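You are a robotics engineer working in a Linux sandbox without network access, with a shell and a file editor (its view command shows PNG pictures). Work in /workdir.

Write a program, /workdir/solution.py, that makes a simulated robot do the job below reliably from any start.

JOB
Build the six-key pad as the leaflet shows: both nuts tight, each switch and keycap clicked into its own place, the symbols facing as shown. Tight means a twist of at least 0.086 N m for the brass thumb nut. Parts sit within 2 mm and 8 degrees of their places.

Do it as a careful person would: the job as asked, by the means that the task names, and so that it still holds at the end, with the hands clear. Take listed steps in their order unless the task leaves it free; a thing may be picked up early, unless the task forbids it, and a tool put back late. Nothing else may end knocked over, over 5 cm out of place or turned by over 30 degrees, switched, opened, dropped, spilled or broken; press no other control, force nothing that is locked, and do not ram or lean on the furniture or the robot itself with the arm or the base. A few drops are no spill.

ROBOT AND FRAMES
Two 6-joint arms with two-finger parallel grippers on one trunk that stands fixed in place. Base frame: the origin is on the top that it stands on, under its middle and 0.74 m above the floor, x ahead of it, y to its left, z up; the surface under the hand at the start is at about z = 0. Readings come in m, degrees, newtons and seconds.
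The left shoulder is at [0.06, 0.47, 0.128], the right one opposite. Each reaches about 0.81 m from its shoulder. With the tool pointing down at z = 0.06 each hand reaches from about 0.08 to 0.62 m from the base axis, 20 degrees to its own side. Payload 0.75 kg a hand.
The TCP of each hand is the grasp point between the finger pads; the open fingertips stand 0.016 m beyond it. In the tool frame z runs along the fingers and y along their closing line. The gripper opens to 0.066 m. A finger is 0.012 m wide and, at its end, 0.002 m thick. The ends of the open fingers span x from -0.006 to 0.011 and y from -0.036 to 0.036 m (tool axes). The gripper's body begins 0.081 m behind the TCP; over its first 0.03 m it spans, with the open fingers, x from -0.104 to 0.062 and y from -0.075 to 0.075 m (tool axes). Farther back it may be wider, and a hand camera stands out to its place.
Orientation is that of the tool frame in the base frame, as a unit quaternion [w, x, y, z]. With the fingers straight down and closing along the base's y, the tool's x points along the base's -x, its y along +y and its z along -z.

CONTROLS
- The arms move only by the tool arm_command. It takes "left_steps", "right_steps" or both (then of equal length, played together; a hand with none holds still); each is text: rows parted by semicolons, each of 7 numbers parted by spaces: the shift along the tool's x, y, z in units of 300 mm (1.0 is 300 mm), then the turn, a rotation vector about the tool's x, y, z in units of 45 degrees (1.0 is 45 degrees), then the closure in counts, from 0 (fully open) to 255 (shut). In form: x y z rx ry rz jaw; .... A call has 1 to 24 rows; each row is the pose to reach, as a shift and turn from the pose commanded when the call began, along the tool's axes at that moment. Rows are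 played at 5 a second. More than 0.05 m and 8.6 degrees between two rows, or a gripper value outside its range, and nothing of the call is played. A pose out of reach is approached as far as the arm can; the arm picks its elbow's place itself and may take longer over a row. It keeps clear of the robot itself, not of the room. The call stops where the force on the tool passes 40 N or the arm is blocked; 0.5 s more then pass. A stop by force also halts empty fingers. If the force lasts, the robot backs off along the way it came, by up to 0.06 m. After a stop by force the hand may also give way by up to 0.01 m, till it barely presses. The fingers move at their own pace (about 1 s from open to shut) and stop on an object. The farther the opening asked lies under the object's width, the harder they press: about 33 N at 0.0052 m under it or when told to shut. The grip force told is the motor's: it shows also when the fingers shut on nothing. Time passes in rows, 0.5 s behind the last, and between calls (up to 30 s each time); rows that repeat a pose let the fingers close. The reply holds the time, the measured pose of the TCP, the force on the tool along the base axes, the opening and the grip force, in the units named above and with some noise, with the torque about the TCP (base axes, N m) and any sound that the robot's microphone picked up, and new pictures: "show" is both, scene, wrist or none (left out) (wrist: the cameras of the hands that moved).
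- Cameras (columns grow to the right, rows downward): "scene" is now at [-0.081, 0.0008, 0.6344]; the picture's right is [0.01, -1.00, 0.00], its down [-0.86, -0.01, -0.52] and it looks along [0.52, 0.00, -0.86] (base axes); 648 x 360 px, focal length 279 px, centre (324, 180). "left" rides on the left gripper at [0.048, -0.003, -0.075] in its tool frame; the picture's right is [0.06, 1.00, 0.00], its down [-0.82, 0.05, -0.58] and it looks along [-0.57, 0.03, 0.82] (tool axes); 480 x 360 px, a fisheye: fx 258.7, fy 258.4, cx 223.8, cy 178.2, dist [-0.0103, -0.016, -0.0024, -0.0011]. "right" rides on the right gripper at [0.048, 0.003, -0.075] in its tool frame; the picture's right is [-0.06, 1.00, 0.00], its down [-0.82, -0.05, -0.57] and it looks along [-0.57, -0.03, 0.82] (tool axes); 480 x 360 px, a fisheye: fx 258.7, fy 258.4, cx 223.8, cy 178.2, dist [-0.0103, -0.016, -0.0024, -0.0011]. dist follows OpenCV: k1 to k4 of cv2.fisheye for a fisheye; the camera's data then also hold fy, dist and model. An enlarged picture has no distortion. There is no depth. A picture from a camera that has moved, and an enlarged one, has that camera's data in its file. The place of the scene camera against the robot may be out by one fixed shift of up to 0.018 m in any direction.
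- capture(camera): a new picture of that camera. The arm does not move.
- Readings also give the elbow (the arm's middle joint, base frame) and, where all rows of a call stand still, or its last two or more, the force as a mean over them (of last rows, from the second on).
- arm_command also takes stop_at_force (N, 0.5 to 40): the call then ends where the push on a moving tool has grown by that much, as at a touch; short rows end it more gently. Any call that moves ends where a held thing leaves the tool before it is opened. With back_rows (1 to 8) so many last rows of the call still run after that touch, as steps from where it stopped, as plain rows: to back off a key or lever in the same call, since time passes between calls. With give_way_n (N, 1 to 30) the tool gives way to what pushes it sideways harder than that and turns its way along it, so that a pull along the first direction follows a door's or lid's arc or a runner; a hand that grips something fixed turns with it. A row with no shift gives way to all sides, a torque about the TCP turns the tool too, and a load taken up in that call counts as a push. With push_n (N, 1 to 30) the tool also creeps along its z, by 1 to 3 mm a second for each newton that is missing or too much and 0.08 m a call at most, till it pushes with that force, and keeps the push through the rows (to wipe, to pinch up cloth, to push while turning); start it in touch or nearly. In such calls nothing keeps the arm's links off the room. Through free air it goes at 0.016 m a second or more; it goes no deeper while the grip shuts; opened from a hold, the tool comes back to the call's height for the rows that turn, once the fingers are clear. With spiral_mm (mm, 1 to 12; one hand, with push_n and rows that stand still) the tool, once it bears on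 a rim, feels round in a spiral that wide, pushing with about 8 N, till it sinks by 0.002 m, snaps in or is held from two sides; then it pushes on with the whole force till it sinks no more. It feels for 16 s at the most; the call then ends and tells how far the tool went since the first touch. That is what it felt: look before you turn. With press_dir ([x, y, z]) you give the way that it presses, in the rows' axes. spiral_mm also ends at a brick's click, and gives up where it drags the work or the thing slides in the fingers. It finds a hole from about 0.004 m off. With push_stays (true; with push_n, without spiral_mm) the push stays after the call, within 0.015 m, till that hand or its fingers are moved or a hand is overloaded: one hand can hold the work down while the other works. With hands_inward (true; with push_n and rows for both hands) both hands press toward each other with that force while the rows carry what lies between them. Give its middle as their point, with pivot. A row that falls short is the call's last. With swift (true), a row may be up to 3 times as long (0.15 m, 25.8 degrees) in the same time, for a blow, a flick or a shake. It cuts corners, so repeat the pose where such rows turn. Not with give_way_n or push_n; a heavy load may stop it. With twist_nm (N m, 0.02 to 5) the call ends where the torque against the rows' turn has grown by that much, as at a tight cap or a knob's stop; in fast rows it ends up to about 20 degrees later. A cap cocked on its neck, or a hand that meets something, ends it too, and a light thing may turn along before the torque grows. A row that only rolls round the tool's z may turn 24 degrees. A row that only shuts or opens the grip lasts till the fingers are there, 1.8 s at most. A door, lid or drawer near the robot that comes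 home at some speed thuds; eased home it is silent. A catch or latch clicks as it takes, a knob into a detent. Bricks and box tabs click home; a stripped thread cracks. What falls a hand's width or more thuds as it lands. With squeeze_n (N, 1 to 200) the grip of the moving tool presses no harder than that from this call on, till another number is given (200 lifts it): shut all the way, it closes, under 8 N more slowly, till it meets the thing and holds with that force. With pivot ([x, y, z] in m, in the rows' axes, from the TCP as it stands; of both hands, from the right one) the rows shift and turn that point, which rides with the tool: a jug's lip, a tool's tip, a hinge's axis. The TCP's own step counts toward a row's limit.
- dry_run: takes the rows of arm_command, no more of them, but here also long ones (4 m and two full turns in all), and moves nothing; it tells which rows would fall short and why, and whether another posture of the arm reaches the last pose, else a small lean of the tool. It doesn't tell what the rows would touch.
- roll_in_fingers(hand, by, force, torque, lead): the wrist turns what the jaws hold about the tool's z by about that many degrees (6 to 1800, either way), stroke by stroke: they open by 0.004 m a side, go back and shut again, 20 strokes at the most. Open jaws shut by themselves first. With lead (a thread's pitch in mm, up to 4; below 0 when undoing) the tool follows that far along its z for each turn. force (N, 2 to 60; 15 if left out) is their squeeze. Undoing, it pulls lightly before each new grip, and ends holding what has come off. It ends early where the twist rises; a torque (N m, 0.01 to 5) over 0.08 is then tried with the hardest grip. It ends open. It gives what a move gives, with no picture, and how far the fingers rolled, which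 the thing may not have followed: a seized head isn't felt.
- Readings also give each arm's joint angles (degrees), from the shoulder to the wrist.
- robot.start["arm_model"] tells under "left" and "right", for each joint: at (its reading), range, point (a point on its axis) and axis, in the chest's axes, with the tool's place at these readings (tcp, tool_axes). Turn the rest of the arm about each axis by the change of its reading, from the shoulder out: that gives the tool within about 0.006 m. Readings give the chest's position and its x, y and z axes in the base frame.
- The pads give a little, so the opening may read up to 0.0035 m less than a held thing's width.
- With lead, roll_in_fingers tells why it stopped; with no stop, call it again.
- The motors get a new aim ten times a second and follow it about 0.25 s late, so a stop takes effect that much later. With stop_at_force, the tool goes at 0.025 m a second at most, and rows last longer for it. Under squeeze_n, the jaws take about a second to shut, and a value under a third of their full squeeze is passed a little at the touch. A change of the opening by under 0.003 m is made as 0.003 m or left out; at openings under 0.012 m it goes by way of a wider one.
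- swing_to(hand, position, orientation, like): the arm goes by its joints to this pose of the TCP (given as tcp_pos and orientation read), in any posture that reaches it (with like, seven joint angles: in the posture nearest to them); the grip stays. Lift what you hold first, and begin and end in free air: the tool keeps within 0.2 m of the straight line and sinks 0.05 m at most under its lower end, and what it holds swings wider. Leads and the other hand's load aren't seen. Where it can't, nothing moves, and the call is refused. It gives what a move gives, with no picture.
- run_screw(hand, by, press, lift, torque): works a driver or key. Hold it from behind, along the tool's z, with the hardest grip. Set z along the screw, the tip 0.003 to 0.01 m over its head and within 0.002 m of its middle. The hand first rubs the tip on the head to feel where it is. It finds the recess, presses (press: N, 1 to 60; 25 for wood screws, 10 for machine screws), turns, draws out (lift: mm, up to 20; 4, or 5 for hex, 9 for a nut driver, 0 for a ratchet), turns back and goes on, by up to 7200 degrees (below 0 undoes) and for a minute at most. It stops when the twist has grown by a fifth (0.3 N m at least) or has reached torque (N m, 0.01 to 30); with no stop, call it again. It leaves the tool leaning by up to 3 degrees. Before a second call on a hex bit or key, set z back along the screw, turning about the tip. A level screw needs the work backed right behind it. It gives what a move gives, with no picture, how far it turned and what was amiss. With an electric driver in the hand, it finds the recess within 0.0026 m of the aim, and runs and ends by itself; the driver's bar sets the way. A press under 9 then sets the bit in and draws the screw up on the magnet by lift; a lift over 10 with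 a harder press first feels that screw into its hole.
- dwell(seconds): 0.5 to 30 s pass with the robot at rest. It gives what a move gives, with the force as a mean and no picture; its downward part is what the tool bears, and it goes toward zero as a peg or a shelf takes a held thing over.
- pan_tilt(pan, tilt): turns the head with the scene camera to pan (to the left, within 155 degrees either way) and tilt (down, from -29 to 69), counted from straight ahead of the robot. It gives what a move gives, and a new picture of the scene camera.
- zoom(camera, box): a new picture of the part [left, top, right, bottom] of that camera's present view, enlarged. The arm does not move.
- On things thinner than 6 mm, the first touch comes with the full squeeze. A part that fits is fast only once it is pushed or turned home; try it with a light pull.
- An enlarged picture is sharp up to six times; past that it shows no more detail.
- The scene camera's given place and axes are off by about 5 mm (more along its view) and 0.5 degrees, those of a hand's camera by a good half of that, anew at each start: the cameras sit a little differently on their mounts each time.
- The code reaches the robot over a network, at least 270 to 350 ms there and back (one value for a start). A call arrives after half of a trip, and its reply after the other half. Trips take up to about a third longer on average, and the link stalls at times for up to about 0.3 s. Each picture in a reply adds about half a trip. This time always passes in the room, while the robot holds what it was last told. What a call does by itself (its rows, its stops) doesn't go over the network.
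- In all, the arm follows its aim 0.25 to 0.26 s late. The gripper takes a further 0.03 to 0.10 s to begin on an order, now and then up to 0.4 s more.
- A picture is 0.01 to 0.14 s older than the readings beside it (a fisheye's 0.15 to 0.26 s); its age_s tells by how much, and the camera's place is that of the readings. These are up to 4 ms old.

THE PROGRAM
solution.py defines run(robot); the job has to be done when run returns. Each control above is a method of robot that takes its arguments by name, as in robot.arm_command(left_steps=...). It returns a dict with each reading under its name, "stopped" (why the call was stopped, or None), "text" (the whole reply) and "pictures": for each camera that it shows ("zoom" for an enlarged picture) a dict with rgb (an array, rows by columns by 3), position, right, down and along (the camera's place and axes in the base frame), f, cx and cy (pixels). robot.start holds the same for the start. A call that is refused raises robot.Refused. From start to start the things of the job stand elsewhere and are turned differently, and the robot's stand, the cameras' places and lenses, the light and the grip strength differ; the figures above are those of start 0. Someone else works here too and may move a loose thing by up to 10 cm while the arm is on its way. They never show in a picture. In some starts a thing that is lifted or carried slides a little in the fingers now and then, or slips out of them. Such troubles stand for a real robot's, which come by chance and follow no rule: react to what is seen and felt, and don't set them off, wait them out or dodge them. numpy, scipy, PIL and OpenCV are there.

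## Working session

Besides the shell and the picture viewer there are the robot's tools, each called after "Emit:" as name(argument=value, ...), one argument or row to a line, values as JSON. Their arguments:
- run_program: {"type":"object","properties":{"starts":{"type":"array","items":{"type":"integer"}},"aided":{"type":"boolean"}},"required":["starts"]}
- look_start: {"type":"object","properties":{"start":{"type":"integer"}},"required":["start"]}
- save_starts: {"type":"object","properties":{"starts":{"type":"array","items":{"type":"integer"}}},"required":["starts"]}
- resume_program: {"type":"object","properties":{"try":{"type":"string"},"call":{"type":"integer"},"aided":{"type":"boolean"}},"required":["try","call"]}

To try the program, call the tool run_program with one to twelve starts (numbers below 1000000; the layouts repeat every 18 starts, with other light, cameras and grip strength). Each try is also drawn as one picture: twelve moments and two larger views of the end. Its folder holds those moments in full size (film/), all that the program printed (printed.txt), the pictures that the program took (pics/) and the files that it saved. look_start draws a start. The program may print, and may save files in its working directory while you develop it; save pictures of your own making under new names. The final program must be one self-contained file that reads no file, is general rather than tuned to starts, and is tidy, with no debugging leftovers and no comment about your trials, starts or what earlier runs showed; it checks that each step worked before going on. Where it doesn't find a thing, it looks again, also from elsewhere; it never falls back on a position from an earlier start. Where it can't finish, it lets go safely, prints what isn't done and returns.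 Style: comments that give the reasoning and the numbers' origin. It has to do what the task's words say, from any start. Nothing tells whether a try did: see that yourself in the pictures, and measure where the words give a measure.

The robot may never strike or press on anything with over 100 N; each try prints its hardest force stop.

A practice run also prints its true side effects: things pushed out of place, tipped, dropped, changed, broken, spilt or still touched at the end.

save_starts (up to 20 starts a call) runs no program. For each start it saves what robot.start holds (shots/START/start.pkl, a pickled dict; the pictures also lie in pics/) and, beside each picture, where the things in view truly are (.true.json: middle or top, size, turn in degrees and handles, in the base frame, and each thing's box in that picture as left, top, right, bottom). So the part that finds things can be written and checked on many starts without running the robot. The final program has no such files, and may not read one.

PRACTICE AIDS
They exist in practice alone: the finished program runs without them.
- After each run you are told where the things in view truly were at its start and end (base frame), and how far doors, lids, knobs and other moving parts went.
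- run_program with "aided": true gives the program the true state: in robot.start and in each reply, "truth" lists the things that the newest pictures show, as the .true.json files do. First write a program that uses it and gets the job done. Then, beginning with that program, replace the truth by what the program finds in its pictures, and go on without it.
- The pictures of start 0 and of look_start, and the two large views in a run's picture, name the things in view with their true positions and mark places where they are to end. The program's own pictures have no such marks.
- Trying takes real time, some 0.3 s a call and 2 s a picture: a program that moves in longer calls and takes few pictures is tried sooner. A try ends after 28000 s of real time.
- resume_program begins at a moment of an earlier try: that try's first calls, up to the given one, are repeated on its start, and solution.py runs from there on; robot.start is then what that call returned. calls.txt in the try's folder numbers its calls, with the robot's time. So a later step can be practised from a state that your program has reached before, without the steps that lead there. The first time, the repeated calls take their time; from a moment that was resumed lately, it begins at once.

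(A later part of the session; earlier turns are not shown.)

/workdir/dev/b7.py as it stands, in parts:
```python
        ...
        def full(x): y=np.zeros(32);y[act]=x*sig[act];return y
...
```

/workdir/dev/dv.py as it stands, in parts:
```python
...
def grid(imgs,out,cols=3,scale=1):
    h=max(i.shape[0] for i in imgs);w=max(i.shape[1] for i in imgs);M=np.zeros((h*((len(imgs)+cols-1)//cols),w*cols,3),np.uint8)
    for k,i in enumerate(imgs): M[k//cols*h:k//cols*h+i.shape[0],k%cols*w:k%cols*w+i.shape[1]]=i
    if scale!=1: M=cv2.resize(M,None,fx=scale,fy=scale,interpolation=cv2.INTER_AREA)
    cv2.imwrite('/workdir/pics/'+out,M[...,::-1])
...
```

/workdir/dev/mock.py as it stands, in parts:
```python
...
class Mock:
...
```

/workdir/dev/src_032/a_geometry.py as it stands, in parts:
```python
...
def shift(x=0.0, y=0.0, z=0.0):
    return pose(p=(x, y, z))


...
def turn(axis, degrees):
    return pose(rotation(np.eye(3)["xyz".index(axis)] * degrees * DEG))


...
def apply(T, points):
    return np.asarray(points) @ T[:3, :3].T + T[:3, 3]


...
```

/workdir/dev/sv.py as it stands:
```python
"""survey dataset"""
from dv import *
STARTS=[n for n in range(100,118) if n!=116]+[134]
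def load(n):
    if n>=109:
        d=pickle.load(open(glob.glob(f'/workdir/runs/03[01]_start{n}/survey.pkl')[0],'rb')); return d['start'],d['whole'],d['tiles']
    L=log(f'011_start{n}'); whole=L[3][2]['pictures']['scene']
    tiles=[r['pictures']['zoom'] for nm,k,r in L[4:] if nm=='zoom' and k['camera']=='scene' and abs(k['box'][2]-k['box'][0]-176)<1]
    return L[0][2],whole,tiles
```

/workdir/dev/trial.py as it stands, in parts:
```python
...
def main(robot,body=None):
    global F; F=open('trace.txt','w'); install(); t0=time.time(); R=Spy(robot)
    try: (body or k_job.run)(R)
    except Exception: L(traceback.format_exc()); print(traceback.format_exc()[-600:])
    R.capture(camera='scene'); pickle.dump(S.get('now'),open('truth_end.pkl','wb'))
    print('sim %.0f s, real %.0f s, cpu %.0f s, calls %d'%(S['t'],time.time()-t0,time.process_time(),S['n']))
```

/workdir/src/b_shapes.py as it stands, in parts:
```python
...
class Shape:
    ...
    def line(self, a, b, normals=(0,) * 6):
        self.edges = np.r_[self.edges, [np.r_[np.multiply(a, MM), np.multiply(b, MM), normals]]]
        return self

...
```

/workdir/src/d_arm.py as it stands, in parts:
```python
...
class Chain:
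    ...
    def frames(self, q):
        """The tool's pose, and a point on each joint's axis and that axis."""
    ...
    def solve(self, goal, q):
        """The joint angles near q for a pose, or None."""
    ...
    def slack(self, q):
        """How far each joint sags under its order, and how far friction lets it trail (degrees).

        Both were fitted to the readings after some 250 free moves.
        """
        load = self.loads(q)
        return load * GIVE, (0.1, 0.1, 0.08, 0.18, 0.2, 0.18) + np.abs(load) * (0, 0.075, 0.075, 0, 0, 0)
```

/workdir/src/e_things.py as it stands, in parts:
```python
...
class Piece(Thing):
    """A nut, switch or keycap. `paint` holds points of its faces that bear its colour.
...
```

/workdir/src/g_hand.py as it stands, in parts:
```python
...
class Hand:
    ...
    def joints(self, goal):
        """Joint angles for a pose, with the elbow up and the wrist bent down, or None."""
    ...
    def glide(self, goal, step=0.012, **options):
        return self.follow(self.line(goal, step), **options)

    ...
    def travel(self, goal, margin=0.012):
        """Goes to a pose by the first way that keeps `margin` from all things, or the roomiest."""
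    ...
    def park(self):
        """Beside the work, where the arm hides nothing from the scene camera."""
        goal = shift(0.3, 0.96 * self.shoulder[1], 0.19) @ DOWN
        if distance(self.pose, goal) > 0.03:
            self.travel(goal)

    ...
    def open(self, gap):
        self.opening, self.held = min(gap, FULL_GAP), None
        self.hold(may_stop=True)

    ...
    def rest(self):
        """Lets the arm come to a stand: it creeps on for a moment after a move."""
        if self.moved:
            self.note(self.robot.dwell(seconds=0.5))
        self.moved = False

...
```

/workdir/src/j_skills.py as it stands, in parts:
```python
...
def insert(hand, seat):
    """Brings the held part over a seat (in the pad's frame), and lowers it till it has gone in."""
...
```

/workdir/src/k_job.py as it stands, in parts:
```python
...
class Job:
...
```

```bash
cd /workdir/dev; cat > e2.py <<'EOF'
import trial
from trial import *
FREE=np.array([1,1,1,0,0,1.])
def jstep(h,goal,pts):
    T,origins,axes=h.chain.frames(h.q); at=apply(T,pts)
    J=np.stack([np.cross(a,at-o).ravel() for o,a in zip(origins,axes)],1)*DEG
    return np.linalg.lstsq(J*FREE,(apply(goal,pts)-at).ravel(),rcond=None)[0],np.abs(J).max(0)
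def A(h,goal,pts,st,rows=1):
    h.glide(goal,3*MM if rows==1 else 1*MM); h.rest()
def B(h,goal,pts,st,rows=2,gain=.7):
    step,lev=jstep(h,goal,pts); sag,fr=h.told.slack(h.q); aim=h.told.solve(h.order,h.q)
    moving=np.abs(step)>np.minimum(.25*MM/lev,.6); s=np.sign(step)
    lead=np.maximum(s*(aim-h.q+sag),.7*fr)
    first=h.q-sag+s*lead
    g=gain if rows==2 else 1
    h.send([np.where(moving,first+g*step*min(1,r/rows),aim) for r in range(1,rows+3)]); h.moved=False
def C(h,goal,pts,st,rows=4):
    # back off the joints that are to move, and come again the same way
    step,lev=jstep(h,goal,pts); sag,fr=h.told.slack(h.q); aim=h.told.solve(h.order,h.q)
    down,_=jstep(h,shift(z=-3*MM)@h.pose,pts)
    if st.get('last'):
        h.send([np.where(np.abs(step)>np.minimum(.25*MM/lev,.6),aim+step*min(1,r/4),aim) for r in range(1,7)]); h.moved=False; return
    moving=np.abs(step)>np.minimum(.2*MM/lev,.6); moving[1]=moving[2]=moving[1] or moving[2]
    back=down*(0,1,1,0,0,0)+np.array([.3,0,0,0,0,.5])*st.setdefault('s',np.sign(step)); s=np.sign(back)
    end=np.where(st.setdefault('came',np.zeros(6,bool)),aim+.8*step,h.q+step-sag+s*fr); st['came']|=moving
    start=h.q+step-back-sag-s*fr*(np.abs(back)>.05); turnb=end-back
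    h.send([np.where(moving,o,aim) for o in [start]*2+list(np.linspace(turnb,end,rows+1))+[end]*2]); h.moved=False
def D(h,goal,pts,st,rows=1):
    # absolute order with kinetic lead; joints that are near enough keep their order
    step,lev=jstep(h,goal,pts); sag,fr=h.told.slack(h.q); aim=h.told.solve(h.order,h.q)
    moving=np.abs(step)>np.minimum(.22*MM/lev,.6); s=np.sign(step)
    stuck=(np.abs(h.q-st.get('q',h.q+9))<.025)&(s==st.get('s',0)); st['extra']=np.where(stuck&moving,st.get('extra',0)+.25*fr,0); st['q']=h.q.copy(); st['s']=s
    first=h.q-sag+s*(.75*fr+st['extra'])
    n=rows if rows>1 else 2
    h.send([np.where(moving,first+step*min(1,r/n),aim) for r in range(1,n+3)]); h.moved=False
def body(R):
    job=Job(R); job.park(); out=[]; rng=np.random.default_rng(int(abs(R.start['left_tcp_pos'][0])*1e5)); raw=[]
    for h in job.hands:
        o=h.send
        def send(orders,o=o,h=h,**k):
            q0=h.q.copy(); r=o(orders,**k); raw.append((h.side,q0,np.array(orders),h.q.copy(),h.told.slack(h.q))); return r
        h.send=send
        for rep in range(5):
            p=(rng.uniform(.15,.38),np.sign(h.shoulder[1])*rng.uniform(0.02,.15),.085); G0=shift(*p)@turn('z',rng.uniform(-90,90))@DOWN
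            if h.joints(G0) is None: continue
            for name,f in zip('ABCD',(A,B,C,D)):
                h.travel(shift(z=.02)@G0); h.glide(shift(z=3*MM)@G0,4*MM); h.rest()
                G=shift(*rng.normal(0,.6*MM,2))@G0; pts=Piece.marks; st={}; errs=[]; t0=S['t']
                def miss(G): return (apply(h.pose,pts)-apply(G,pts)).mean(0)*1e3
                errs.append(miss(G))
                for i in range(7):
                    f(h,G,pts,st); errs.append(miss(G))
                    if np.hypot(*errs[-1][:2])<.4 and abs(errs[-1][2])<.6: break
                t=S['t']-t0; st={'last':True}; G2=shift(z=-3*MM)@G
                f(h,G2,pts,st,rows=4); e2=miss(G2); h.moved=True; h.rest()
                out.append((name,h.side,np.array(errs),e2,miss(G2),t))
        h.park()
    pickle.dump((out,raw),open('D.pkl','wb'))
EOF
cat > ../solution.py <<'EOF'
import sys; sys.path.insert(0,'/workdir/dev')
import trial,e2
def run(robot): trial.main(robot,e2.body)
EOF
cat > /tmp/m2.py <<'EOF'
import sys; sys.path.insert(0,'/workdir/dev')
import mock,trial,e2,os
os.makedirs('/tmp/mk',exist_ok=True); os.chdir('/tmp/mk'); trial.main(mock.Mock(105),e2.body)
EOF
OMP_NUM_THREADS=1 python /tmp/m2.py; nproc; free -m
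(while true; do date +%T; top -b -n1 -w 150 | head -22 | tail -19; sleep 45; done) > /tmp/top.log 2>&1 &
echo $! > /tmp/top.pid
```

```text
sim 513 s, real 2 s, cpu 2 s, calls 356
2
               total        used        free      shared  buff/cache   available
Mem:            3984         400        3337          13         475        3584
Swap:              0           0           0
```

Emit:
run_program(
  starts=[100,101,102,103,104,105,106,107,108,109,110,111],
  aided=true,
)

```text
start 100: the program ran to its end; ended at 839 s after 497 calls; force stops 0; side effects: none; picture: runs/035_start100/film.png
truly, at the start (base frame, m): keypad base middle [0.308, 0.095, 0.016], turned -90.0 degrees; keypad circuit board middle [0.367, 0.305, 0.016], turned -90.0 degrees; switch plate middle [0.402, -0.097, 0.003], turned -85.0 degrees; brass thumb nut middle [0.384, 0.106, 0.006], turned 49.0 degrees; brass thumb nut middle [0.419, 0.19, 0.006], turned -56.0 degrees; red key switch middle [0.119, 0.34, 0.008], turned 75.0 degrees; yellow key switch middle [0.305, 0.261, 0.008], turned -94.0 degrees; blue key switch middle [0.224, 0.023, 0.008], turned -158.0 degrees; brown key switch middle [0.101, 0.073, 0.008], turned 113.0 degrees; green key switch middle [0.039, 0.155, 0.008], turned -86.0 degrees; purple key switch middle [0.179, 0.414, 0.008], turned 82.0 degrees; white keycap middle [0.322, -0.048, 0.006], turned 170.0 degrees; teal keycap middle [0.269, -0.132, 0.006], turned 174.0 degrees; grey keycap middle [0.361, -0.284, 0.006], turned -32.0 degrees; orange keycap middle [0.042, -0.145, 0.006], turned 21.0 degrees; black keycap middle [0.178, -0.117, 0.006], turned -114.0 degrees
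truly, at the end (base frame, m): keypad base middle [0.308, 0.095, 0.016], turned -90.0 degrees; keypad circuit board middle [0.367, 0.305, 0.016], turned -90.0 degrees; switch plate middle [0.402, -0.097, 0.003], turned -85.0 degrees; brass thumb nut middle [0.384, 0.106, 0.006], turned 49.0 degrees; brass thumb nut middle [0.419, 0.19, 0.006], turned -56.0 degrees; red key switch middle [0.119, 0.34, 0.008], turned 75.0 degrees; yellow key switch middle [0.305, 0.261, 0.008], turned -94.0 degrees; blue key switch middle [0.224, 0.023, 0.008], turned -158.0 degrees; brown key switch middle [0.101, 0.073, 0.008], turned 113.0 degrees; green key switch middle [0.039, 0.155, 0.008], turned -86.0 degrees; purple key switch middle [0.179, 0.414, 0.008], turned 82.0 degrees; white keycap middle [0.322, -0.048, 0.006], turned 170.0 degrees; teal keycap middle [0.269, -0.132, 0.006], turned 174.0 degrees; grey keycap middle [0.361, -0.284, 0.006], turned -32.0 degrees; orange keycap middle [0.042, -0.145, 0.006], turned 21.0 degrees; black keycap middle [0.178, -0.117, 0.006], turned -114.0 degrees
sim 838 s, real 643 s, cpu 4 s, calls 497

start 101: the program ran to its end; ended at 856 s after 491 calls; force stops 0; side effects: none; picture: runs/035_start101/film.png
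truly, at the start (base frame, m): keypad base middle [0.295, 0.007, 0.016], turned -113.0 degrees; keypad circuit board middle [0.352, 0.29, 0.014], turned -97.0 degrees; switch plate middle [0.428, -0.2, 0.003], turned -102.0 degrees; brass thumb nut middle [0.428, -0.03, 0.006], turned 93.0 degrees; brass thumb nut middle [0.141, 0.179, 0.006], turned 35.0 degrees; red key switch middle [0.185, 0.335, 0.008], turned -174.0 degrees; yellow key switch middle [0.337, 0.166, 0.008], turned 180.0 degrees; blue key switch middle [0.124, 0.267, 0.008], turned -176.0 degrees; brown key switch middle [0.025, 0.252, 0.008], turned 135.0 degrees; green key switch middle [0.416, 0.119, 0.008], turned -100.0 degrees; purple key switch middle [0.154, 0.102, 0.008], turned -33.0 degrees; white keycap middle [0.184, -0.268, 0.006], turned 67.0 degrees; teal keycap middle [0.248, -0.272, 0.006], turned 32.0 degrees; grey keycap middle [0.165, -0.21, 0.006], turned -41.0 degrees; orange keycap middle [0.182, 0.026, 0.006], turned -13.0 degrees; black keycap middle [0.182, -0.123, 0.006], turned 119.0 degrees
truly, at the end (base frame, m): keypad base middle [0.295, 0.007, 0.016], turned -113.0 degrees; keypad circuit board middle [0.352, 0.29, 0.014], turned -97.0 degrees; switch plate middle [0.428, -0.2, 0.003], turned -102.0 degrees; brass thumb nut middle [0.428, -0.03, 0.006], turned 93.0 degrees; brass thumb nut middle [0.141, 0.179, 0.006], turned 35.0 degrees; red key switch middle [0.185, 0.335, 0.008], turned -174.0 degrees; yellow key switch middle [0.337, 0.166, 0.008], turned 180.0 degrees; blue key switch middle [0.124, 0.267, 0.008], turned -176.0 degrees; brown key switch middle [0.025, 0.252, 0.008], turned 135.0 degrees; green key switch middle [0.416, 0.119, 0.008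], turned -100.0 degrees; purple key switch middle [0.154, 0.102, 0.008], turned -33.0 degrees; white keycap middle [0.184, -0.268, 0.006], turned 67.0 degrees; teal keycap middle [0.248, -0.272, 0.006], turned 32.0 degrees; grey keycap middle [0.165, -0.21, 0.006], turned -41.0 degrees; orange keycap middle [0.182, 0.026, 0.006], turned -13.0 degrees; black keycap middle [0.182, -0.123, 0.006], turned 119.0 degrees
sim 855 s, real 676 s, cpu 4 s, calls 491

start 102: the program ran to its end; ended at 786 s after 468 calls; force stops 0; side effects: none; picture: runs/035_start102/film.png
truly, at the start (base frame, m): keypad base middle [0.177, 0.006, 0.016], turned -175.0 degrees; keypad circuit board middle [0.366, 0.277, 0.016], turned -76.0 degrees; switch plate middle [0.36, -0.222, 0.017], turned -89.0 degrees; brass thumb nut middle [0.307, -0.022, 0.006], turned 119.0 degrees; brass thumb nut middle [0.147, 0.151, 0.006], turned 54.0 degrees; red key switch middle [0.133, 0.364, 0.008], turned -118.0 degrees; yellow key switch middle [0.119, 0.311, 0.008], turned 156.0 degrees; blue key switch middle [0.389, 0.091, 0.008], turned 24.0 degrees; brown key switch middle [0.23, 0.136, 0.008], turned 80.0 degrees; green key switch middle [0.152, 0.114, 0.008], turned 96.0 degrees; purple key switch middle [0.348, 0.13, 0.008], turned -68.0 degrees; white keycap middle [0.368, -0.085, 0.006], turned 38.0 degrees; teal keycap middle [0.201, -0.217, 0.006], turned -85.0 degrees; grey keycap middle [0.427, -0.066, 0.006], turned 117.0 degrees; orange keycap middle [0.144, -0.212, 0.006], turned -60.0 degrees; black keycap middle [0.162, -0.15, 0.006], turned -17.0 degrees
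truly, at the end (base frame, m): keypad base middle [0.177, 0.006, 0.016], turned -175.0 degrees; keypad circuit board middle [0.366, 0.277, 0.016], turned -76.0 degrees; switch plate middle [0.36, -0.222, 0.017], turned -89.0 degrees; brass thumb nut middle [0.307, -0.022, 0.006], turned 119.0 degrees; brass thumb nut middle [0.147, 0.151, 0.006], turned 54.0 degrees; red key switch middle [0.133, 0.364, 0.008], turned -118.0 degrees; yellow key switch middle [0.119, 0.311, 0.008], turned 156.0 degrees; blue key switch middle [0.389, 0.091, 0.008], turned 24.0 degrees; brown key switch middle [0.23, 0.136, 0.008], turned 80.0 degrees; green key switch middle [0.152, 0.114, 0.008], turned 96.0 degrees; purple key switch middle [0.348, 0.13, 0.008], turned -68.0 degrees; white keycap middle [0.368, -0.085, 0.006], turned 38.0 degrees; teal keycap middle [0.201, -0.217, 0.006], turned -85.0 degrees; grey keycap middle [0.427, -0.066, 0.006], turned 117.0 degrees; orange keycap middle [0.144, -0.212, 0.006], turned -60.0 degrees; black keycap middle [0.162, -0.15, 0.006], turned -17.0 degrees
sim 785 s, real 613 s, cpu 4 s, calls 468

start 103: the program ran to its end; ended at 729 s after 434 calls; force stops 0; side effects: none; picture: runs/035_start103/film.png
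truly, at the start (base frame, m): keypad base middle [0.183, 0.006, 0.016], turned -120.0 degrees; keypad circuit board middle [0.335, 0.252, 0.016], turned -91.0 degrees; switch plate middle [0.308, -0.205, 0.017], turned -90.0 degrees; brass thumb nut middle [0.392, 0.152, 0.006], turned -130.0 degrees; brass thumb nut middle [0.048, 0.184, 0.006], turned -178.0 degrees; red key switch middle [0.379, 0.019, 0.008], turned -49.0 degrees; yellow key switch middle [0.303, 0.392, 0.008], turned 6.0 degrees; blue key switch middle [0.231, -0.126, 0.008], turned 50.0 degrees; brown key switch middle [0.361, 0.096, 0.008], turned 150.0 degrees; green key switch middle [0.264, 0.15, 0.008], turned -101.0 degrees; purple key switch middle [0.024, 0.221, 0.008], turned 154.0 degrees; white keycap middle [0.416, -0.191, 0.006], turned 74.0 degrees; teal keycap middle [0.196, -0.294, 0.006], turned 46.0 degrees; grey keycap middle [0.068, 0.094, 0.006], turned -164.0 degrees; orange keycap middle [0.141, -0.162, 0.006], turned -54.0 degrees; black keycap middle [0.324, -0.035, 0.006], turned 67.0 degrees
truly, at the end (base frame, m): keypad base middle [0.183, 0.006, 0.016], turned -120.0 degrees; keypad circuit board middle [0.335, 0.252, 0.016], turned -91.0 degrees; switch plate middle [0.308, -0.205, 0.017], turned -90.0 degrees; brass thumb nut middle [0.392, 0.152, 0.006], turned -130.0 degrees; brass thumb nut middle [0.048, 0.184, 0.006], turned -178.0 degrees; red key switch middle [0.379, 0.019, 0.008], turned -49.0 degrees; yellow key switch middle [0.303, 0.392, 0.008], turned 6.0 degrees; blue key switch middle [0.231, -0.126, 0.008], turned 50.0 degrees; brown key switch middle [0.361, 0.096, 0.008], turned 150.0 degrees; green key switch middle [0.264, 0.15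, 0.008], turned -101.0 degrees; purple key switch middle [0.024, 0.221, 0.008], turned 154.0 degrees; white keycap middle [0.416, -0.191, 0.006], turned 74.0 degrees; teal keycap middle [0.196, -0.294, 0.006], turned 46.0 degrees; grey keycap middle [0.068, 0.094, 0.006], turned -164.0 degrees; orange keycap middle [0.141, -0.162, 0.006], turned -54.0 degrees; black keycap middle [0.324, -0.035, 0.006], turned 67.0 degrees
sim 728 s, real 562 s, cpu 3 s, calls 434

start 104: the program ran to its end; ended at 796 s after 484 calls; force stops 0; side effects: none; picture: runs/035_start104/film.png
truly, at the start (base frame, m): keypad base middle [0.28, -0.069, 0.016], turned 4.0 degrees; keypad circuit board middle [0.362, 0.144, 0.016], turned -95.0 degrees; switch plate middle [0.39, -0.278, 0.013], turned -102.0 degrees; brass thumb nut middle [0.41, -0.086, 0.006], turned 136.0 degrees; brass thumb nut middle [0.199, -0.162, 0.006], turned 96.0 degrees; red key switch middle [0.113, 0.166, 0.008], turned -47.0 degrees; yellow key switch middle [0.199, 0.271, 0.008], turned 149.0 degrees; blue key switch middle [0.11, 0.079, 0.008], turned -88.0 degrees; brown key switch middle [0.11, 0.016, 0.008], turned -169.0 degrees; green key switch middle [0.465, 0.297, 0.008], turned -88.0 degrees; purple key switch middle [0.251, 0.088, 0.008], turned -7.0 degrees; white keycap middle [0.119, -0.242, 0.006], turned 161.0 degrees; teal keycap middle [0.166, 0.006, 0.006], turned 81.0 degrees; grey keycap middle [0.422, 0.063, 0.006], turned -16.0 degrees; orange keycap middle [0.277, -0.383, 0.006], turned 79.0 degrees; black keycap middle [0.269, -0.306, 0.006], turned -56.0 degrees
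truly, at the end (base frame, m): keypad base middle [0.28, -0.069, 0.016], turned 4.0 degrees; keypad circuit board middle [0.362, 0.144, 0.016], turned -95.0 degrees; switch plate middle [0.39, -0.278, 0.013], turned -102.0 degrees; brass thumb nut middle [0.41, -0.086, 0.006], turned 136.0 degrees; brass thumb nut middle [0.199, -0.162, 0.006], turned 96.0 degrees; red key switch middle [0.113, 0.166, 0.008], turned -47.0 degrees; yellow key switch middle [0.199, 0.271, 0.008], turned 149.0 degrees; blue key switch middle [0.11, 0.079, 0.008], turned -88.0 degrees; brown key switch middle [0.11, 0.016, 0.008], turned -169.0 degrees; green key switch middle [0.465, 0.297, 0.008], turned -88.0 degrees; purple key switch middle [0.251, 0.088, 0.008], turned -7.0 degrees; white keycap middle [0.119, -0.242, 0.006], turned 161.0 degrees; teal keycap middle [0.166, 0.006, 0.006], turned 81.0 degrees; grey keycap middle [0.422, 0.063, 0.006], turned -16.0 degrees; orange keycap middle [0.277, -0.383, 0.006], turned 79.0 degrees; black keycap middle [0.269, -0.306, 0.006], turned -56.0 degrees
sim 796 s, real 627 s, cpu 4 s, calls 484

start 105: the program ran to its end; ended at 760 s after 441 calls; force stops 0; side effects: none; picture: runs/035_start105/film.png
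truly, at the start (base frame, m): keypad base middle [0.265, 0.011, 0.016], turned -88.0 degrees; keypad circuit board middle [0.36, 0.226, 0.016], turned -91.0 degrees; switch plate middle [0.348, -0.218, 0.017], turned -89.0 degrees; brass thumb nut middle [0.435, -0.025, 0.006], turned 0.0 degrees; brass thumb nut middle [0.355, -0.023, 0.006], turned 155.0 degrees; red key switch middle [0.169, 0.346, 0.008], turned -101.0 degrees; yellow key switch middle [0.19, 0.146, 0.008], turned -99.0 degrees; blue key switch middle [0.341, 0.387, 0.008], turned 75.0 degrees; brown key switch middle [0.179, -0.024, 0.008], turned 49.0 degrees; green key switch middle [0.371, 0.08, 0.008], turned 54.0 degrees; purple key switch middle [0.416, 0.201, 0.008], turned -38.0 degrees; white keycap middle [0.225, -0.154, 0.006], turned 2.0 degrees; teal keycap middle [0.17, -0.273, 0.006], turned -116.0 degrees; grey keycap middle [0.207, -0.227, 0.006], turned -130.0 degrees; orange keycap middle [0.388, -0.095, 0.006], turned -50.0 degrees; black keycap middle [0.132, 0.075, 0.006], turned 134.0 degrees
truly, at the end (base frame, m): keypad base middle [0.265, 0.011, 0.016], turned -88.0 degrees; keypad circuit board middle [0.36, 0.226, 0.016], turned -91.0 degrees; switch plate middle [0.348, -0.218, 0.017], turned -89.0 degrees; brass thumb nut middle [0.435, -0.025, 0.006], turned 0.0 degrees; brass thumb nut middle [0.355, -0.023, 0.006], turned 155.0 degrees; red key switch middle [0.169, 0.346, 0.008], turned -101.0 degrees; yellow key switch middle [0.19, 0.146, 0.008], turned -99.0 degrees; blue key switch middle [0.341, 0.387, 0.008], turned 75.0 degrees; brown key switch middle [0.179, -0.024, 0.008], turned 49.0 degrees; green key switch middle [0.371, 0.08, 0.008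], turned 54.0 degrees; purple key switch middle [0.416, 0.201, 0.008], turned -38.0 degrees; white keycap middle [0.225, -0.154, 0.006], turned 2.0 degrees; teal keycap middle [0.17, -0.273, 0.006], turned -116.0 degrees; grey keycap middle [0.207, -0.227, 0.006], turned -130.0 degrees; orange keycap middle [0.388, -0.095, 0.006], turned -50.0 degrees; black keycap middle [0.132, 0.075, 0.006], turned 134.0 degrees
sim 759 s, real 588 s, cpu 4 s, calls 441

start 106: the program ran to its end; ended at 861 s after 481 calls; force stops 0; side effects: none; picture: runs/035_start106/film.png
truly, at the start (base frame, m): keypad base middle [0.298, -0.034, 0.016], turned -93.0 degrees; keypad circuit board middle [0.368, 0.225, 0.016], turned -85.0 degrees; switch plate middle [0.308, -0.288, 0.003], turned -84.0 degrees; brass thumb nut middle [0.398, -0.104, 0.006], turned -26.0 degrees; brass thumb nut middle [0.167, 0.054, 0.006], turned 82.0 degrees; red key switch middle [0.104, -0.06, 0.008], turned -46.0 degrees; yellow key switch middle [0.38, 0.021, 0.008], turned -125.0 degrees; blue key switch middle [0.125, 0.257, 0.008], turned 45.0 degrees; brown key switch middle [0.417, 0.097, 0.008], turned -48.0 degrees; green key switch middle [0.452, 0.153, 0.008], turned -54.0 degrees; purple key switch middle [0.376, -0.063, 0.008], turned -149.0 degrees; white keycap middle [0.197, -0.267, 0.006], turned -106.0 degrees; teal keycap middle [0.223, -0.053, 0.006], turned -124.0 degrees; grey keycap middle [0.24, -0.211, 0.006], turned -27.0 degrees; orange keycap middle [0.428, -0.009, 0.006], turned -72.0 degrees; black keycap middle [0.435, -0.113, 0.006], turned 88.0 degrees
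truly, at the end (base frame, m): keypad base middle [0.298, -0.034, 0.016], turned -93.0 degrees; keypad circuit board middle [0.368, 0.225, 0.016], turned -85.0 degrees; switch plate middle [0.308, -0.288, 0.003], turned -84.0 degrees; brass thumb nut middle [0.398, -0.104, 0.006], turned -26.0 degrees; brass thumb nut middle [0.167, 0.054, 0.006], turned 82.0 degrees; red key switch middle [0.104, -0.06, 0.008], turned -46.0 degrees; yellow key switch middle [0.38, 0.021, 0.008], turned -125.0 degrees; blue key switch middle [0.125, 0.257, 0.008], turned 45.0 degrees; brown key switch middle [0.417, 0.097, 0.008], turned -48.0 degrees; green key switch middle [0.452, 0.153, 0.008], turned -54.0 degrees; purple key switch middle [0.376, -0.063, 0.008], turned -149.0 degrees; white keycap middle [0.197, -0.267, 0.006], turned -106.0 degrees; teal keycap middle [0.223, -0.053, 0.006], turned -124.0 degrees; grey keycap middle [0.24, -0.211, 0.006], turned -27.0 degrees; orange keycap middle [0.428, -0.009, 0.006], turned -72.0 degrees; black keycap middle [0.435, -0.113, 0.006], turned 88.0 degrees
sim 860 s, real 666 s, cpu 4 s, calls 481

start 107: the program ran to its end; ended at 826 s after 485 calls; force stops 0; side effects: none; picture: runs/035_start107/film.png
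truly, at the start (base frame, m): keypad base middle [0.294, -0.076, 0.016], turned -83.0 degrees; keypad circuit board middle [0.367, 0.155, 0.016], turned -90.0 degrees; switch plate middle [0.376, -0.325, 0.017], turned -96.0 degrees; brass thumb nut middle [0.209, -0.096, 0.006], turned 59.0 degrees; brass thumb nut middle [0.152, -0.271, 0.006], turned 170.0 degrees; red key switch middle [0.438, -0.03, 0.008], turned -152.0 degrees; yellow key switch middle [0.426, 0.242, 0.008], turned -19.0 degrees; blue key switch middle [0.457, 0.17, 0.008], turned 165.0 degrees; brown key switch middle [0.421, 0.068, 0.008], turned 169.0 degrees; green key switch middle [0.308, 0.063, 0.008], turned 35.0 degrees; purple key switch middle [0.416, -0.08, 0.008], turned -10.0 degrees; white keycap middle [0.194, -0.139, 0.006], turned 54.0 degrees; teal keycap middle [0.17, -0.202, 0.006], turned -18.0 degrees; grey keycap middle [0.214, -0.219, 0.006], turned -28.0 degrees; orange keycap middle [0.381, -0.001, 0.006], turned 67.0 degrees; black keycap middle [0.447, -0.339, 0.006], turned -39.0 degrees
truly, at the end (base frame, m): keypad base middle [0.294, -0.076, 0.016], turned -83.0 degrees; keypad circuit board middle [0.367, 0.155, 0.016], turned -90.0 degrees; switch plate middle [0.376, -0.325, 0.017], turned -96.0 degrees; brass thumb nut middle [0.209, -0.096, 0.006], turned 59.0 degrees; brass thumb nut middle [0.152, -0.271, 0.006], turned 170.0 degrees; red key switch middle [0.438, -0.03, 0.008], turned -152.0 degrees; yellow key switch middle [0.426, 0.242, 0.008], turned -19.0 degrees; blue key switch middle [0.457, 0.17, 0.008], turned 165.0 degrees; brown key switch middle [0.421, 0.068, 0.008], turned 169.0 degrees; green key switch middle [0.308, 0.063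, 0.008], turned 35.0 degrees; purple key switch middle [0.416, -0.08, 0.008], turned -10.0 degrees; white keycap middle [0.194, -0.139, 0.006], turned 54.0 degrees; teal keycap middle [0.17, -0.202, 0.006], turned -18.0 degrees; grey keycap middle [0.214, -0.219, 0.006], turned -28.0 degrees; orange keycap middle [0.381, -0.001, 0.006], turned 67.0 degrees; black keycap middle [0.447, -0.339, 0.006], turned -39.0 degrees
sim 825 s, real 640 s, cpu 4 s, calls 485

start 108: the program ran to its end; ended at 809 s after 463 calls; force stops 0; side effects: none; picture: runs/035_start108/film.png
truly, at the start (base frame, m): keypad base middle [0.255, 0.117, 0.016], turned -2.0 degrees; keypad circuit board middle [0.367, 0.305, 0.016], turned -90.0 degrees; switch plate middle [0.341, -0.168, 0.017], turned -98.0 degrees; brass thumb nut middle [0.205, -0.152, 0.006], turned -167.0 degrees; brass thumb nut middle [0.115, 0.179, 0.006], turned -179.0 degrees; red key switch middle [0.386, 0.179, 0.008], turned -36.0 degrees; yellow key switch middle [0.187, 0.365, 0.008], turned -5.0 degrees; blue key switch middle [0.472, 0.347, 0.008], turned -100.0 degrees; brown key switch middle [0.275, -0.035, 0.008], turned 92.0 degrees; green key switch middle [0.24, 0.401, 0.008], turned -135.0 degrees; purple key switch middle [-0.005, 0.238, 0.008], turned 104.0 degrees; white keycap middle [0.186, -0.079, 0.006], turned 136.0 degrees; teal keycap middle [0.405, 0.011, 0.006], turned -164.0 degrees; grey keycap middle [0.414, -0.266, 0.006], turned 2.0 degrees; orange keycap middle [0.419, 0.049, 0.006], turned -13.0 degrees; black keycap middle [0.402, -0.055, 0.006], turned -96.0 degrees
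truly, at the end (base frame, m): keypad base middle [0.255, 0.117, 0.016], turned -2.0 degrees; keypad circuit board middle [0.367, 0.305, 0.016], turned -90.0 degrees; switch plate middle [0.341, -0.168, 0.017], turned -98.0 degrees; brass thumb nut middle [0.205, -0.152, 0.006], turned -167.0 degrees; brass thumb nut middle [0.115, 0.179, 0.006], turned -179.0 degrees; red key switch middle [0.386, 0.179, 0.008], turned -36.0 degrees; yellow key switch middle [0.187, 0.365, 0.008], turned -5.0 degrees; blue key switch middle [0.472, 0.347, 0.008], turned -100.0 degrees; brown key switch middle [0.275, -0.035, 0.008], turned 92.0 degrees; green key switch middle [0.24, 0.401, 0.008], turned -135.0 degrees; purple key switch middle [-0.005, 0.238, 0.008], turned 104.0 degrees; white keycap middle [0.186, -0.079, 0.006], turned 136.0 degrees; teal keycap middle [0.405, 0.011, 0.006], turned -164.0 degrees; grey keycap middle [0.414, -0.266, 0.006], turned 2.0 degrees; orange keycap middle [0.419, 0.049, 0.006], turned -13.0 degrees; black keycap middle [0.402, -0.055, 0.006], turned -96.0 degrees
sim 808 s, real 628 s, cpu 4 s, calls 463

start 109: the program ran to its end; ended at 782 s after 455 calls; force stops 0; side effects: none; picture: runs/035_start109/film.png
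truly, at the start (base frame, m): keypad base middle [0.311, 0.003, 0.016], turned -94.0 degrees; keypad circuit board middle [0.383, 0.235, 0.016], turned -97.0 degrees; switch plate middle [0.358, -0.255, 0.017], turned -90.0 degrees; brass thumb nut middle [0.112, -0.05, 0.006], turned -175.0 degrees; brass thumb nut middle [0.175, -0.257, 0.006], turned 85.0 degrees; red key switch middle [0.397, 0.003, 0.008], turned -158.0 degrees; yellow key switch middle [0.126, 0.226, 0.008], turned -118.0 degrees; blue key switch middle [0.127, 0.34, 0.008], turned 106.0 degrees; brown key switch middle [0.083, 0.28, 0.008], turned -15.0 degrees; green key switch middle [0.164, 0.153, 0.008], turned -76.0 degrees; purple key switch middle [0.204, -0.137, 0.008], turned 96.0 degrees; white keycap middle [0.186, 0.02, 0.006], turned -123.0 degrees; teal keycap middle [0.268, -0.28, 0.006], turned 120.0 degrees; grey keycap middle [0.388, -0.083, 0.006], turned -154.0 degrees; orange keycap middle [0.4, -0.123, 0.006], turned 174.0 degrees; black keycap middle [0.28, -0.208, 0.006], turned -99.0 degrees
truly, at the end (base frame, m): keypad base middle [0.311, 0.003, 0.016], turned -94.0 degrees; keypad circuit board middle [0.383, 0.235, 0.016], turned -97.0 degrees; switch plate middle [0.358, -0.255, 0.017], turned -90.0 degrees; brass thumb nut middle [0.112, -0.05, 0.006], turned -175.0 degrees; brass thumb nut middle [0.175, -0.257, 0.006], turned 85.0 degrees; red key switch middle [0.397, 0.003, 0.008], turned -158.0 degrees; yellow key switch middle [0.126, 0.226, 0.008], turned -118.0 degrees; blue key switch middle [0.127, 0.34, 0.008], turned 106.0 degrees; brown key switch middle [0.083, 0.28, 0.008], turned -15.0 degrees; green key switch middle [0.164, 0.153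, 0.008], turned -76.0 degrees; purple key switch middle [0.204, -0.137, 0.008], turned 96.0 degrees; white keycap middle [0.186, 0.02, 0.006], turned -123.0 degrees; teal keycap middle [0.268, -0.28, 0.006], turned 120.0 degrees; grey keycap middle [0.388, -0.083, 0.006], turned -154.0 degrees; orange keycap middle [0.4, -0.123, 0.006], turned 174.0 degrees; black keycap middle [0.28, -0.208, 0.006], turned -99.0 degrees
sim 782 s, real 608 s, cpu 4 s, calls 455

start 110: the program ran to its end; ended at 768 s after 445 calls; force stops 0; side effects: none; picture: runs/035_start110/film.png
truly, at the start (base frame, m): keypad base middle [0.247, 0.011, 0.016], turned 89.0 degrees; keypad circuit board middle [0.37, 0.26, 0.015], turned -87.0 degrees; switch plate middle [0.286, -0.201, 0.003], turned -70.0 degrees; brass thumb nut middle [0.111, -0.059, 0.006], turned 51.0 degrees; brass thumb nut middle [0.437, 0.181, 0.006], turned -150.0 degrees; red key switch middle [0.289, 0.147, 0.008], turned 81.0 degrees; yellow key switch middle [0.386, 0.111, 0.008], turned -95.0 degrees; blue key switch middle [0.153, -0.028, 0.008], turned 13.0 degrees; brown key switch middle [0.413, 0.044, 0.008], turned -81.0 degrees; green key switch middle [0.438, 0.272, 0.008], turned -149.0 degrees; purple key switch middle [0.18, 0.146, 0.008], turned 174.0 degrees; white keycap middle [0.069, -0.099, 0.006], turned -162.0 degrees; teal keycap middle [0.342, 0.0, 0.006], turned -73.0 degrees; grey keycap middle [0.136, -0.313, 0.006], turned -126.0 degrees; orange keycap middle [0.159, 0.107, 0.006], turned 69.0 degrees; black keycap middle [0.412, -0.286, 0.006], turned 6.0 degrees
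truly, at the end (base frame, m): keypad base middle [0.247, 0.011, 0.016], turned 89.0 degrees; keypad circuit board middle [0.37, 0.26, 0.015], turned -87.0 degrees; switch plate middle [0.286, -0.201, 0.003], turned -70.0 degrees; brass thumb nut middle [0.111, -0.059, 0.006], turned 51.0 degrees; brass thumb nut middle [0.437, 0.181, 0.006], turned -150.0 degrees; red key switch middle [0.289, 0.147, 0.008], turned 81.0 degrees; yellow key switch middle [0.386, 0.111, 0.008], turned -95.0 degrees; blue key switch middle [0.153, -0.028, 0.008], turned 13.0 degrees; brown key switch middle [0.413, 0.044, 0.008], turned -81.0 degrees; green key switch middle [0.438, 0.272, 0.008], turned -149.0 degrees; purple key switch middle [0.18, 0.146, 0.008], turned 174.0 degrees; white keycap middle [0.069, -0.099, 0.006], turned -162.0 degrees; teal keycap middle [0.342, 0.0, 0.006], turned -73.0 degrees; grey keycap middle [0.136, -0.313, 0.006], turned -126.0 degrees; orange keycap middle [0.159, 0.107, 0.006], turned 69.0 degrees; black keycap middle [0.412, -0.286, 0.006], turned 6.0 degrees
sim 767 s, real 591 s, cpu 4 s, calls 445

start 111: the program ran to its end; ended at 830 s after 497 calls; force stops 0; side effects: none; picture: runs/035_start111/film.png
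truly, at the start (base frame, m): keypad base middle [0.258, -0.043, 0.016], turned -87.0 degrees; keypad circuit board middle [0.428, 0.202, 0.004], turned -74.0 degrees; switch plate middle [0.366, -0.273, 0.017], turned -99.0 degrees; brass thumb nut middle [0.368, 0.032, 0.006], turned -26.0 degrees; brass thumb nut middle [0.147, -0.058, 0.006], turned -70.0 degrees; red key switch middle [0.101, 0.086, 0.008], turned -51.0 degrees; yellow key switch middle [0.291, 0.297, 0.008], turned 61.0 degrees; blue key switch middle [0.165, -0.149, 0.008], turned -128.0 degrees; brown key switch middle [0.177, 0.332, 0.008], turned -108.0 degrees; green key switch middle [0.09, 0.138, 0.008], turned 26.0 degrees; purple key switch middle [0.429, -0.052, 0.008], turned 106.0 degrees; white keycap middle [0.404, -0.099, 0.006], turned 12.0 degrees; teal keycap middle [0.129, -0.353, 0.006], turned -56.0 degrees; grey keycap middle [0.298, -0.342, 0.006], turned 158.0 degrees; orange keycap middle [0.301, -0.207, 0.006], turned -108.0 degrees; black keycap middle [0.175, -0.009, 0.006], turned 133.0 degrees
truly, at the end (base frame, m): keypad base middle [0.258, -0.043, 0.016], turned -87.0 degrees; keypad circuit board middle [0.428, 0.202, 0.004], turned -74.0 degrees; switch plate middle [0.366, -0.273, 0.017], turned -99.0 degrees; brass thumb nut middle [0.368, 0.032, 0.006], turned -26.0 degrees; brass thumb nut middle [0.147, -0.058, 0.006], turned -70.0 degrees; red key switch middle [0.101, 0.086, 0.008], turned -51.0 degrees; yellow key switch middle [0.291, 0.297, 0.008], turned 61.0 degrees; blue key switch middle [0.165, -0.149, 0.008], turned -128.0 degrees; brown key switch middle [0.177, 0.332, 0.008], turned -108.0 degrees; green key switch middle [0.09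, 0.138, 0.008], turned 26.0 degrees; purple key switch middle [0.429, -0.052, 0.008], turned 106.0 degrees; white keycap middle [0.404, -0.099, 0.006], turned 12.0 degrees; teal keycap middle [0.129, -0.353, 0.006], turned -56.0 degrees; grey keycap middle [0.298, -0.342, 0.006], turned 158.0 degrees; orange keycap middle [0.301, -0.207, 0.006], turned -108.0 degrees; black keycap middle [0.175, -0.009, 0.006], turned 133.0 degrees
sim 829 s, real 643 s, cpu 4 s, calls 497
```

```bash
kill $(cat /tmp/top.pid) 2>/dev/null; sed -n 40,80p /tmp/top.log | cut -c1-100; cd /workdir/dev; cat > a2.py <<'EOF'
from dv import *
O=[];RAW=[]
for f in sorted(glob.glob('/workdir/runs/035_*/D.pkl')):
    o,r=pickle.load(open(f,'rb')); O+=o; RAW.append(r)
for n in 'ABCD':
    o=[x for x in O if x[0]==n]
    it=np.array([len(x[2])-1 for x in o]); fin=np.array([x[2][-1] for x in o]); e2=np.array([x[3] for x in o]); e3=np.array([x[4] for x in o]); e1=np.array([x[2][1] for x in o])
    lat=lambda e:np.hypot(e[:,0],e[:,1])
    ok=(lat(fin)<.4)&(abs(fin[:,2])<.6)
    print(n,len(o),'iters',np.bincount(it),'ok %.2f'%ok.mean(),'t %.1f'%np.mean([x[5] for x in o]),'first',np.percentile(lat(e1),[50,90]),'final',np.percentile(lat(fin),[50,90,100]),'after descent',np.percentile(lat(e2),[50,75,90,100]),'z',e2[:,2].mean().round(2),e2[:,2].std().round(2),'later creep',np.percentile(np.linalg.norm(e3-e2,axis=1),[50,90]))
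EOF
python a2.py
```

```text
   18 root      rt   0       0      0      0 S   0.0   0.0   0:00.20 migration/0
06:23:56
MiB Mem :   3984.7 total,   2694.7 free,   1098.8 used,    419.7 buff/cache     
MiB Swap:      0.0 total,      0.0 free,      0.0 used.   2885.9 avail Mem 

  PID USER      PR  NI    VIRT    RES    SHR S  %CPU  %MEM     TIME+ COMMAND
 6654 agent     20   0   18552  14756   8748 S   4.9   0.4   0:00.24 python3.13
 6677 agent     20   0  429180 108456  55036 S   4.9   2.7   0:00.78 python3.13
 6690 agent     20   0   18552  14748   8772 S   4.9   0.4   0:00.13 python3.13
 6693 agent     20   0  429180 108384  55004 S   4.9   2.7   0:00.62 python3.13
    1 root      10 -10   81428  24912   9996 S   0.0   0.6   1:31.44 process_api
    2 root      20   0       0      0      0 S   0.0   0.0   0:00.00 kthreadd
    3 root      20   0       0      0      0 S   0.0   0.0   0:00.00 pool_workqueue_release
    4 root       0 -20       0      0      0 I   0.0   0.0   0:00.00 kworker/R-rcu_gp
    5 root       0 -20       0      0      0 I   0.0   0.0   0:00.00 kworker/R-sync_wq
    6 root       0 -20       0      0      0 I   0.0   0.0   0:00.00 kworker/R-kvfree_rcu_reclaim
    7 root       0 -20       0      0      0 I   0.0   0.0   0:00.00 kworker/R-slub_flushwq
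    8 root       0 -20       0      0      0 I   0.0   0.0   0:00.00 kworker/R-netns
   10 root       0 -20       0      0      0 I   0.0   0.0   0:00.00 kworker/0:0H-kblockd
   13 root       0 -20       0      0      0 I   0.0   0.0   0:00.00 kworker/R-mm_percpu_wq
   14 root      20   0       0      0      0 S   0.0   0.0   0:00.04 ksoftirqd/0
06:24:41
MiB Mem :   3984.7 total,   2687.5 free,   1101.2 used,    424.6 buff/cache     
MiB Swap:      0.0 total,      0.0 free,      0.0 used.   2883.5 avail Mem 

  PID USER      PR  NI    VIRT    RES    SHR S  %CPU  %MEM     TIME+ COMMAND
 6630 agent     20   0   18552  14736   8712 S   9.8   0.4   0:00.53 python3.13
 6655 agent     20   0   18552  14744   8720 S   9.8   0.4   0:00.43 python3.13
 6663 agent     20   0  430856 110560  55424 S   9.8   2.7   0:00.96 python3.13
    1 root      10 -10   81416  25028   9996 S   0.0   0.6   1:32.05 process_api
    2 root      20   0       0      0      0 S   0.0   0.0   0:00.00 kthreadd
    3 root      20   0       0      0      0 S   0.0   0.0   0:00.00 pool_workqueue_release
    4 root       0 -20       0      0      0 I   0.0   0.0   0:00.00 kworker/R-rcu_gp
    5 root       0 -20       0      0      0 I   0.0   0.0   0:00.00 kworker/R-sync_wq
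    6 root       0 -20       0      0      0 I   0.0   0.0   0:00.00 kworker/R-kvfree_rcu_reclaim
    7 root       0 -20       0      0      0 I   0.0   0.0   0:00.00 kworker/R-slub_flushwq
    8 root       0 -20       0      0      0 I   0.0   0.0   0:00.00 kworker/R-netns
   10 root       0 -20       0      0      0 I   0.0   0.0   0:00.00 kworker/0:0H-kblockd
   13 root       0 -20       0      0      0 I   0.0   0.0   0:00.00 kworker/R-mm_percpu_wq
   14 root      20   0       0      0      0 S   0.0   0.0   0:00.04 ksoftirqd/0
   15 root      20   0       0      0      0 I   0.0   0.0   0:04.19 rcu_preempt
A 120 iters [ 0 14 17 17 14 16  8 34] ok 0.77 t 10.6 first [0.66 1.2 ] final [0.31 0.63 1.25] after descent [0.57 0.82 1.13 1.73] z 1.16 1.03 later creep [0.27 0.44]
B 120 iters [ 0  9 12  9 12  8  9 61] ok 0.57 t 8.7 first [0.82 1.62] final [0.36 1.09 2.24] after descent [0.7  1.07 1.49 2.98] z 1.08 1.3 later creep [0.21 0.34]
C 120 iters [ 0  1  8 10 12  7  6 76] ok 0.43 t 15.5 first [1.95 3.18] final [0.42 1.22 2.17] after descent [0.69 0.99 1.2  1.98] z 0.23 1.17 later creep [0.19 0.3 ]
D 120 iters [ 0  4  5 12 13 14 13 59] ok 0.56 t 9.2 first [0.94 2.22] final [0.37 1.04 2.48] after descent [0.65 1.03 1.4  2.56] z 1.37 1.15 later creep [0.2  0.34]
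```

```bash
cd /workdir/dev; python -c "import matplotlib" 2>&1; cat > plot.py <<'EOF'
import cv2,numpy as np
def scatter(x,y,xr,yr,title,c=None,size=(480,360),r=1):
    im=np.full((size[1],size[0],3),255,np.uint8)
    X=lambda v:((np.asarray(v)-xr[0])/(xr[1]-xr[0])*size[0]).astype(int); Y=lambda v:(size[1]-(np.asarray(v)-yr[0])/(yr[1]-yr[0])*size[1]).astype(int)
    def ticks(a,b):
        s=10**np.floor(np.log10((b-a)/2)); s=s if (b-a)/s>5 else s/2 if (b-a)/s>2.5 else s/5
        return np.arange(np.ceil(a/s),np.floor(b/s)+1)*s
    for t in ticks(*xr): cv2.line(im,(int(X(t)),0),(int(X(t)),size[1]),(120,)*3 if abs(t)<1e-9 else (225,)*3); cv2.putText(im,'%g'%round(t,4),(int(X(t))+2,size[1]-4),0,.35,(0,0,0))
    for t in ticks(*yr): cv2.line(im,(0,int(Y(t))),(size[0],int(Y(t))),(120,)*3 if abs(t)<1e-9 else (225,)*3); cv2.putText(im,'%g'%round(t,4),(2,int(Y(t))-2),0,.35,(0,0,0))
    P=[(0,0,255),(255,0,0),(0,150,0),(200,0,200),(0,160,160),(200,120,0),(0,0,0),(120,120,255),(255,120,120),(90,200,90),(130,130,130),(100,0,100)]
    for i,(u,v) in enumerate(zip(X(x),Y(y))): cv2.circle(im,(int(u),int(v)),r,P[int(c[i])%12] if c is not None else (0,0,255),-1)
    cv2.putText(im,title,(40,14),0,.5,(0,0,0)); cv2.rectangle(im,(0,0),(size[0]-1,size[1]-1),(0,0,0)); return im
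EOF
cat > a3.py <<'EOF'
from dv import *
from plot import scatter
RAW=[pickle.load(open(f,'rb'))[1] for f in sorted(glob.glob('/workdir/runs/035_*/D.pkl'))]
ims=[]
for j in (0,1,2,3,4,5):
    x=[];y=[];c=[]
    for k,raw in enumerate(RAW):
        for side,q0,orders,q1,(sag,fr) in raw:
            if len(orders)>6 or np.ptp(orders[:,j])>1.0: continue
            x.append(orders[-1,j]+sag[j]-q0[j]); y.append(q1[j]-q0[j]); c.append(k)
    R=[.5,1.2,1,1,1,1][j]
    ims.append(scatter(x,y,(-R,R),(-R*.7,R*.7),'joint %d'%j,c))
grid(ims,'m.png',3)
EOF
python a3.py
```

```text
Traceback (most recent call last):
  File "<string>", line 1, in <module>
    import matplotlib
ModuleNotFoundError: No module named 'matplotlib'
```

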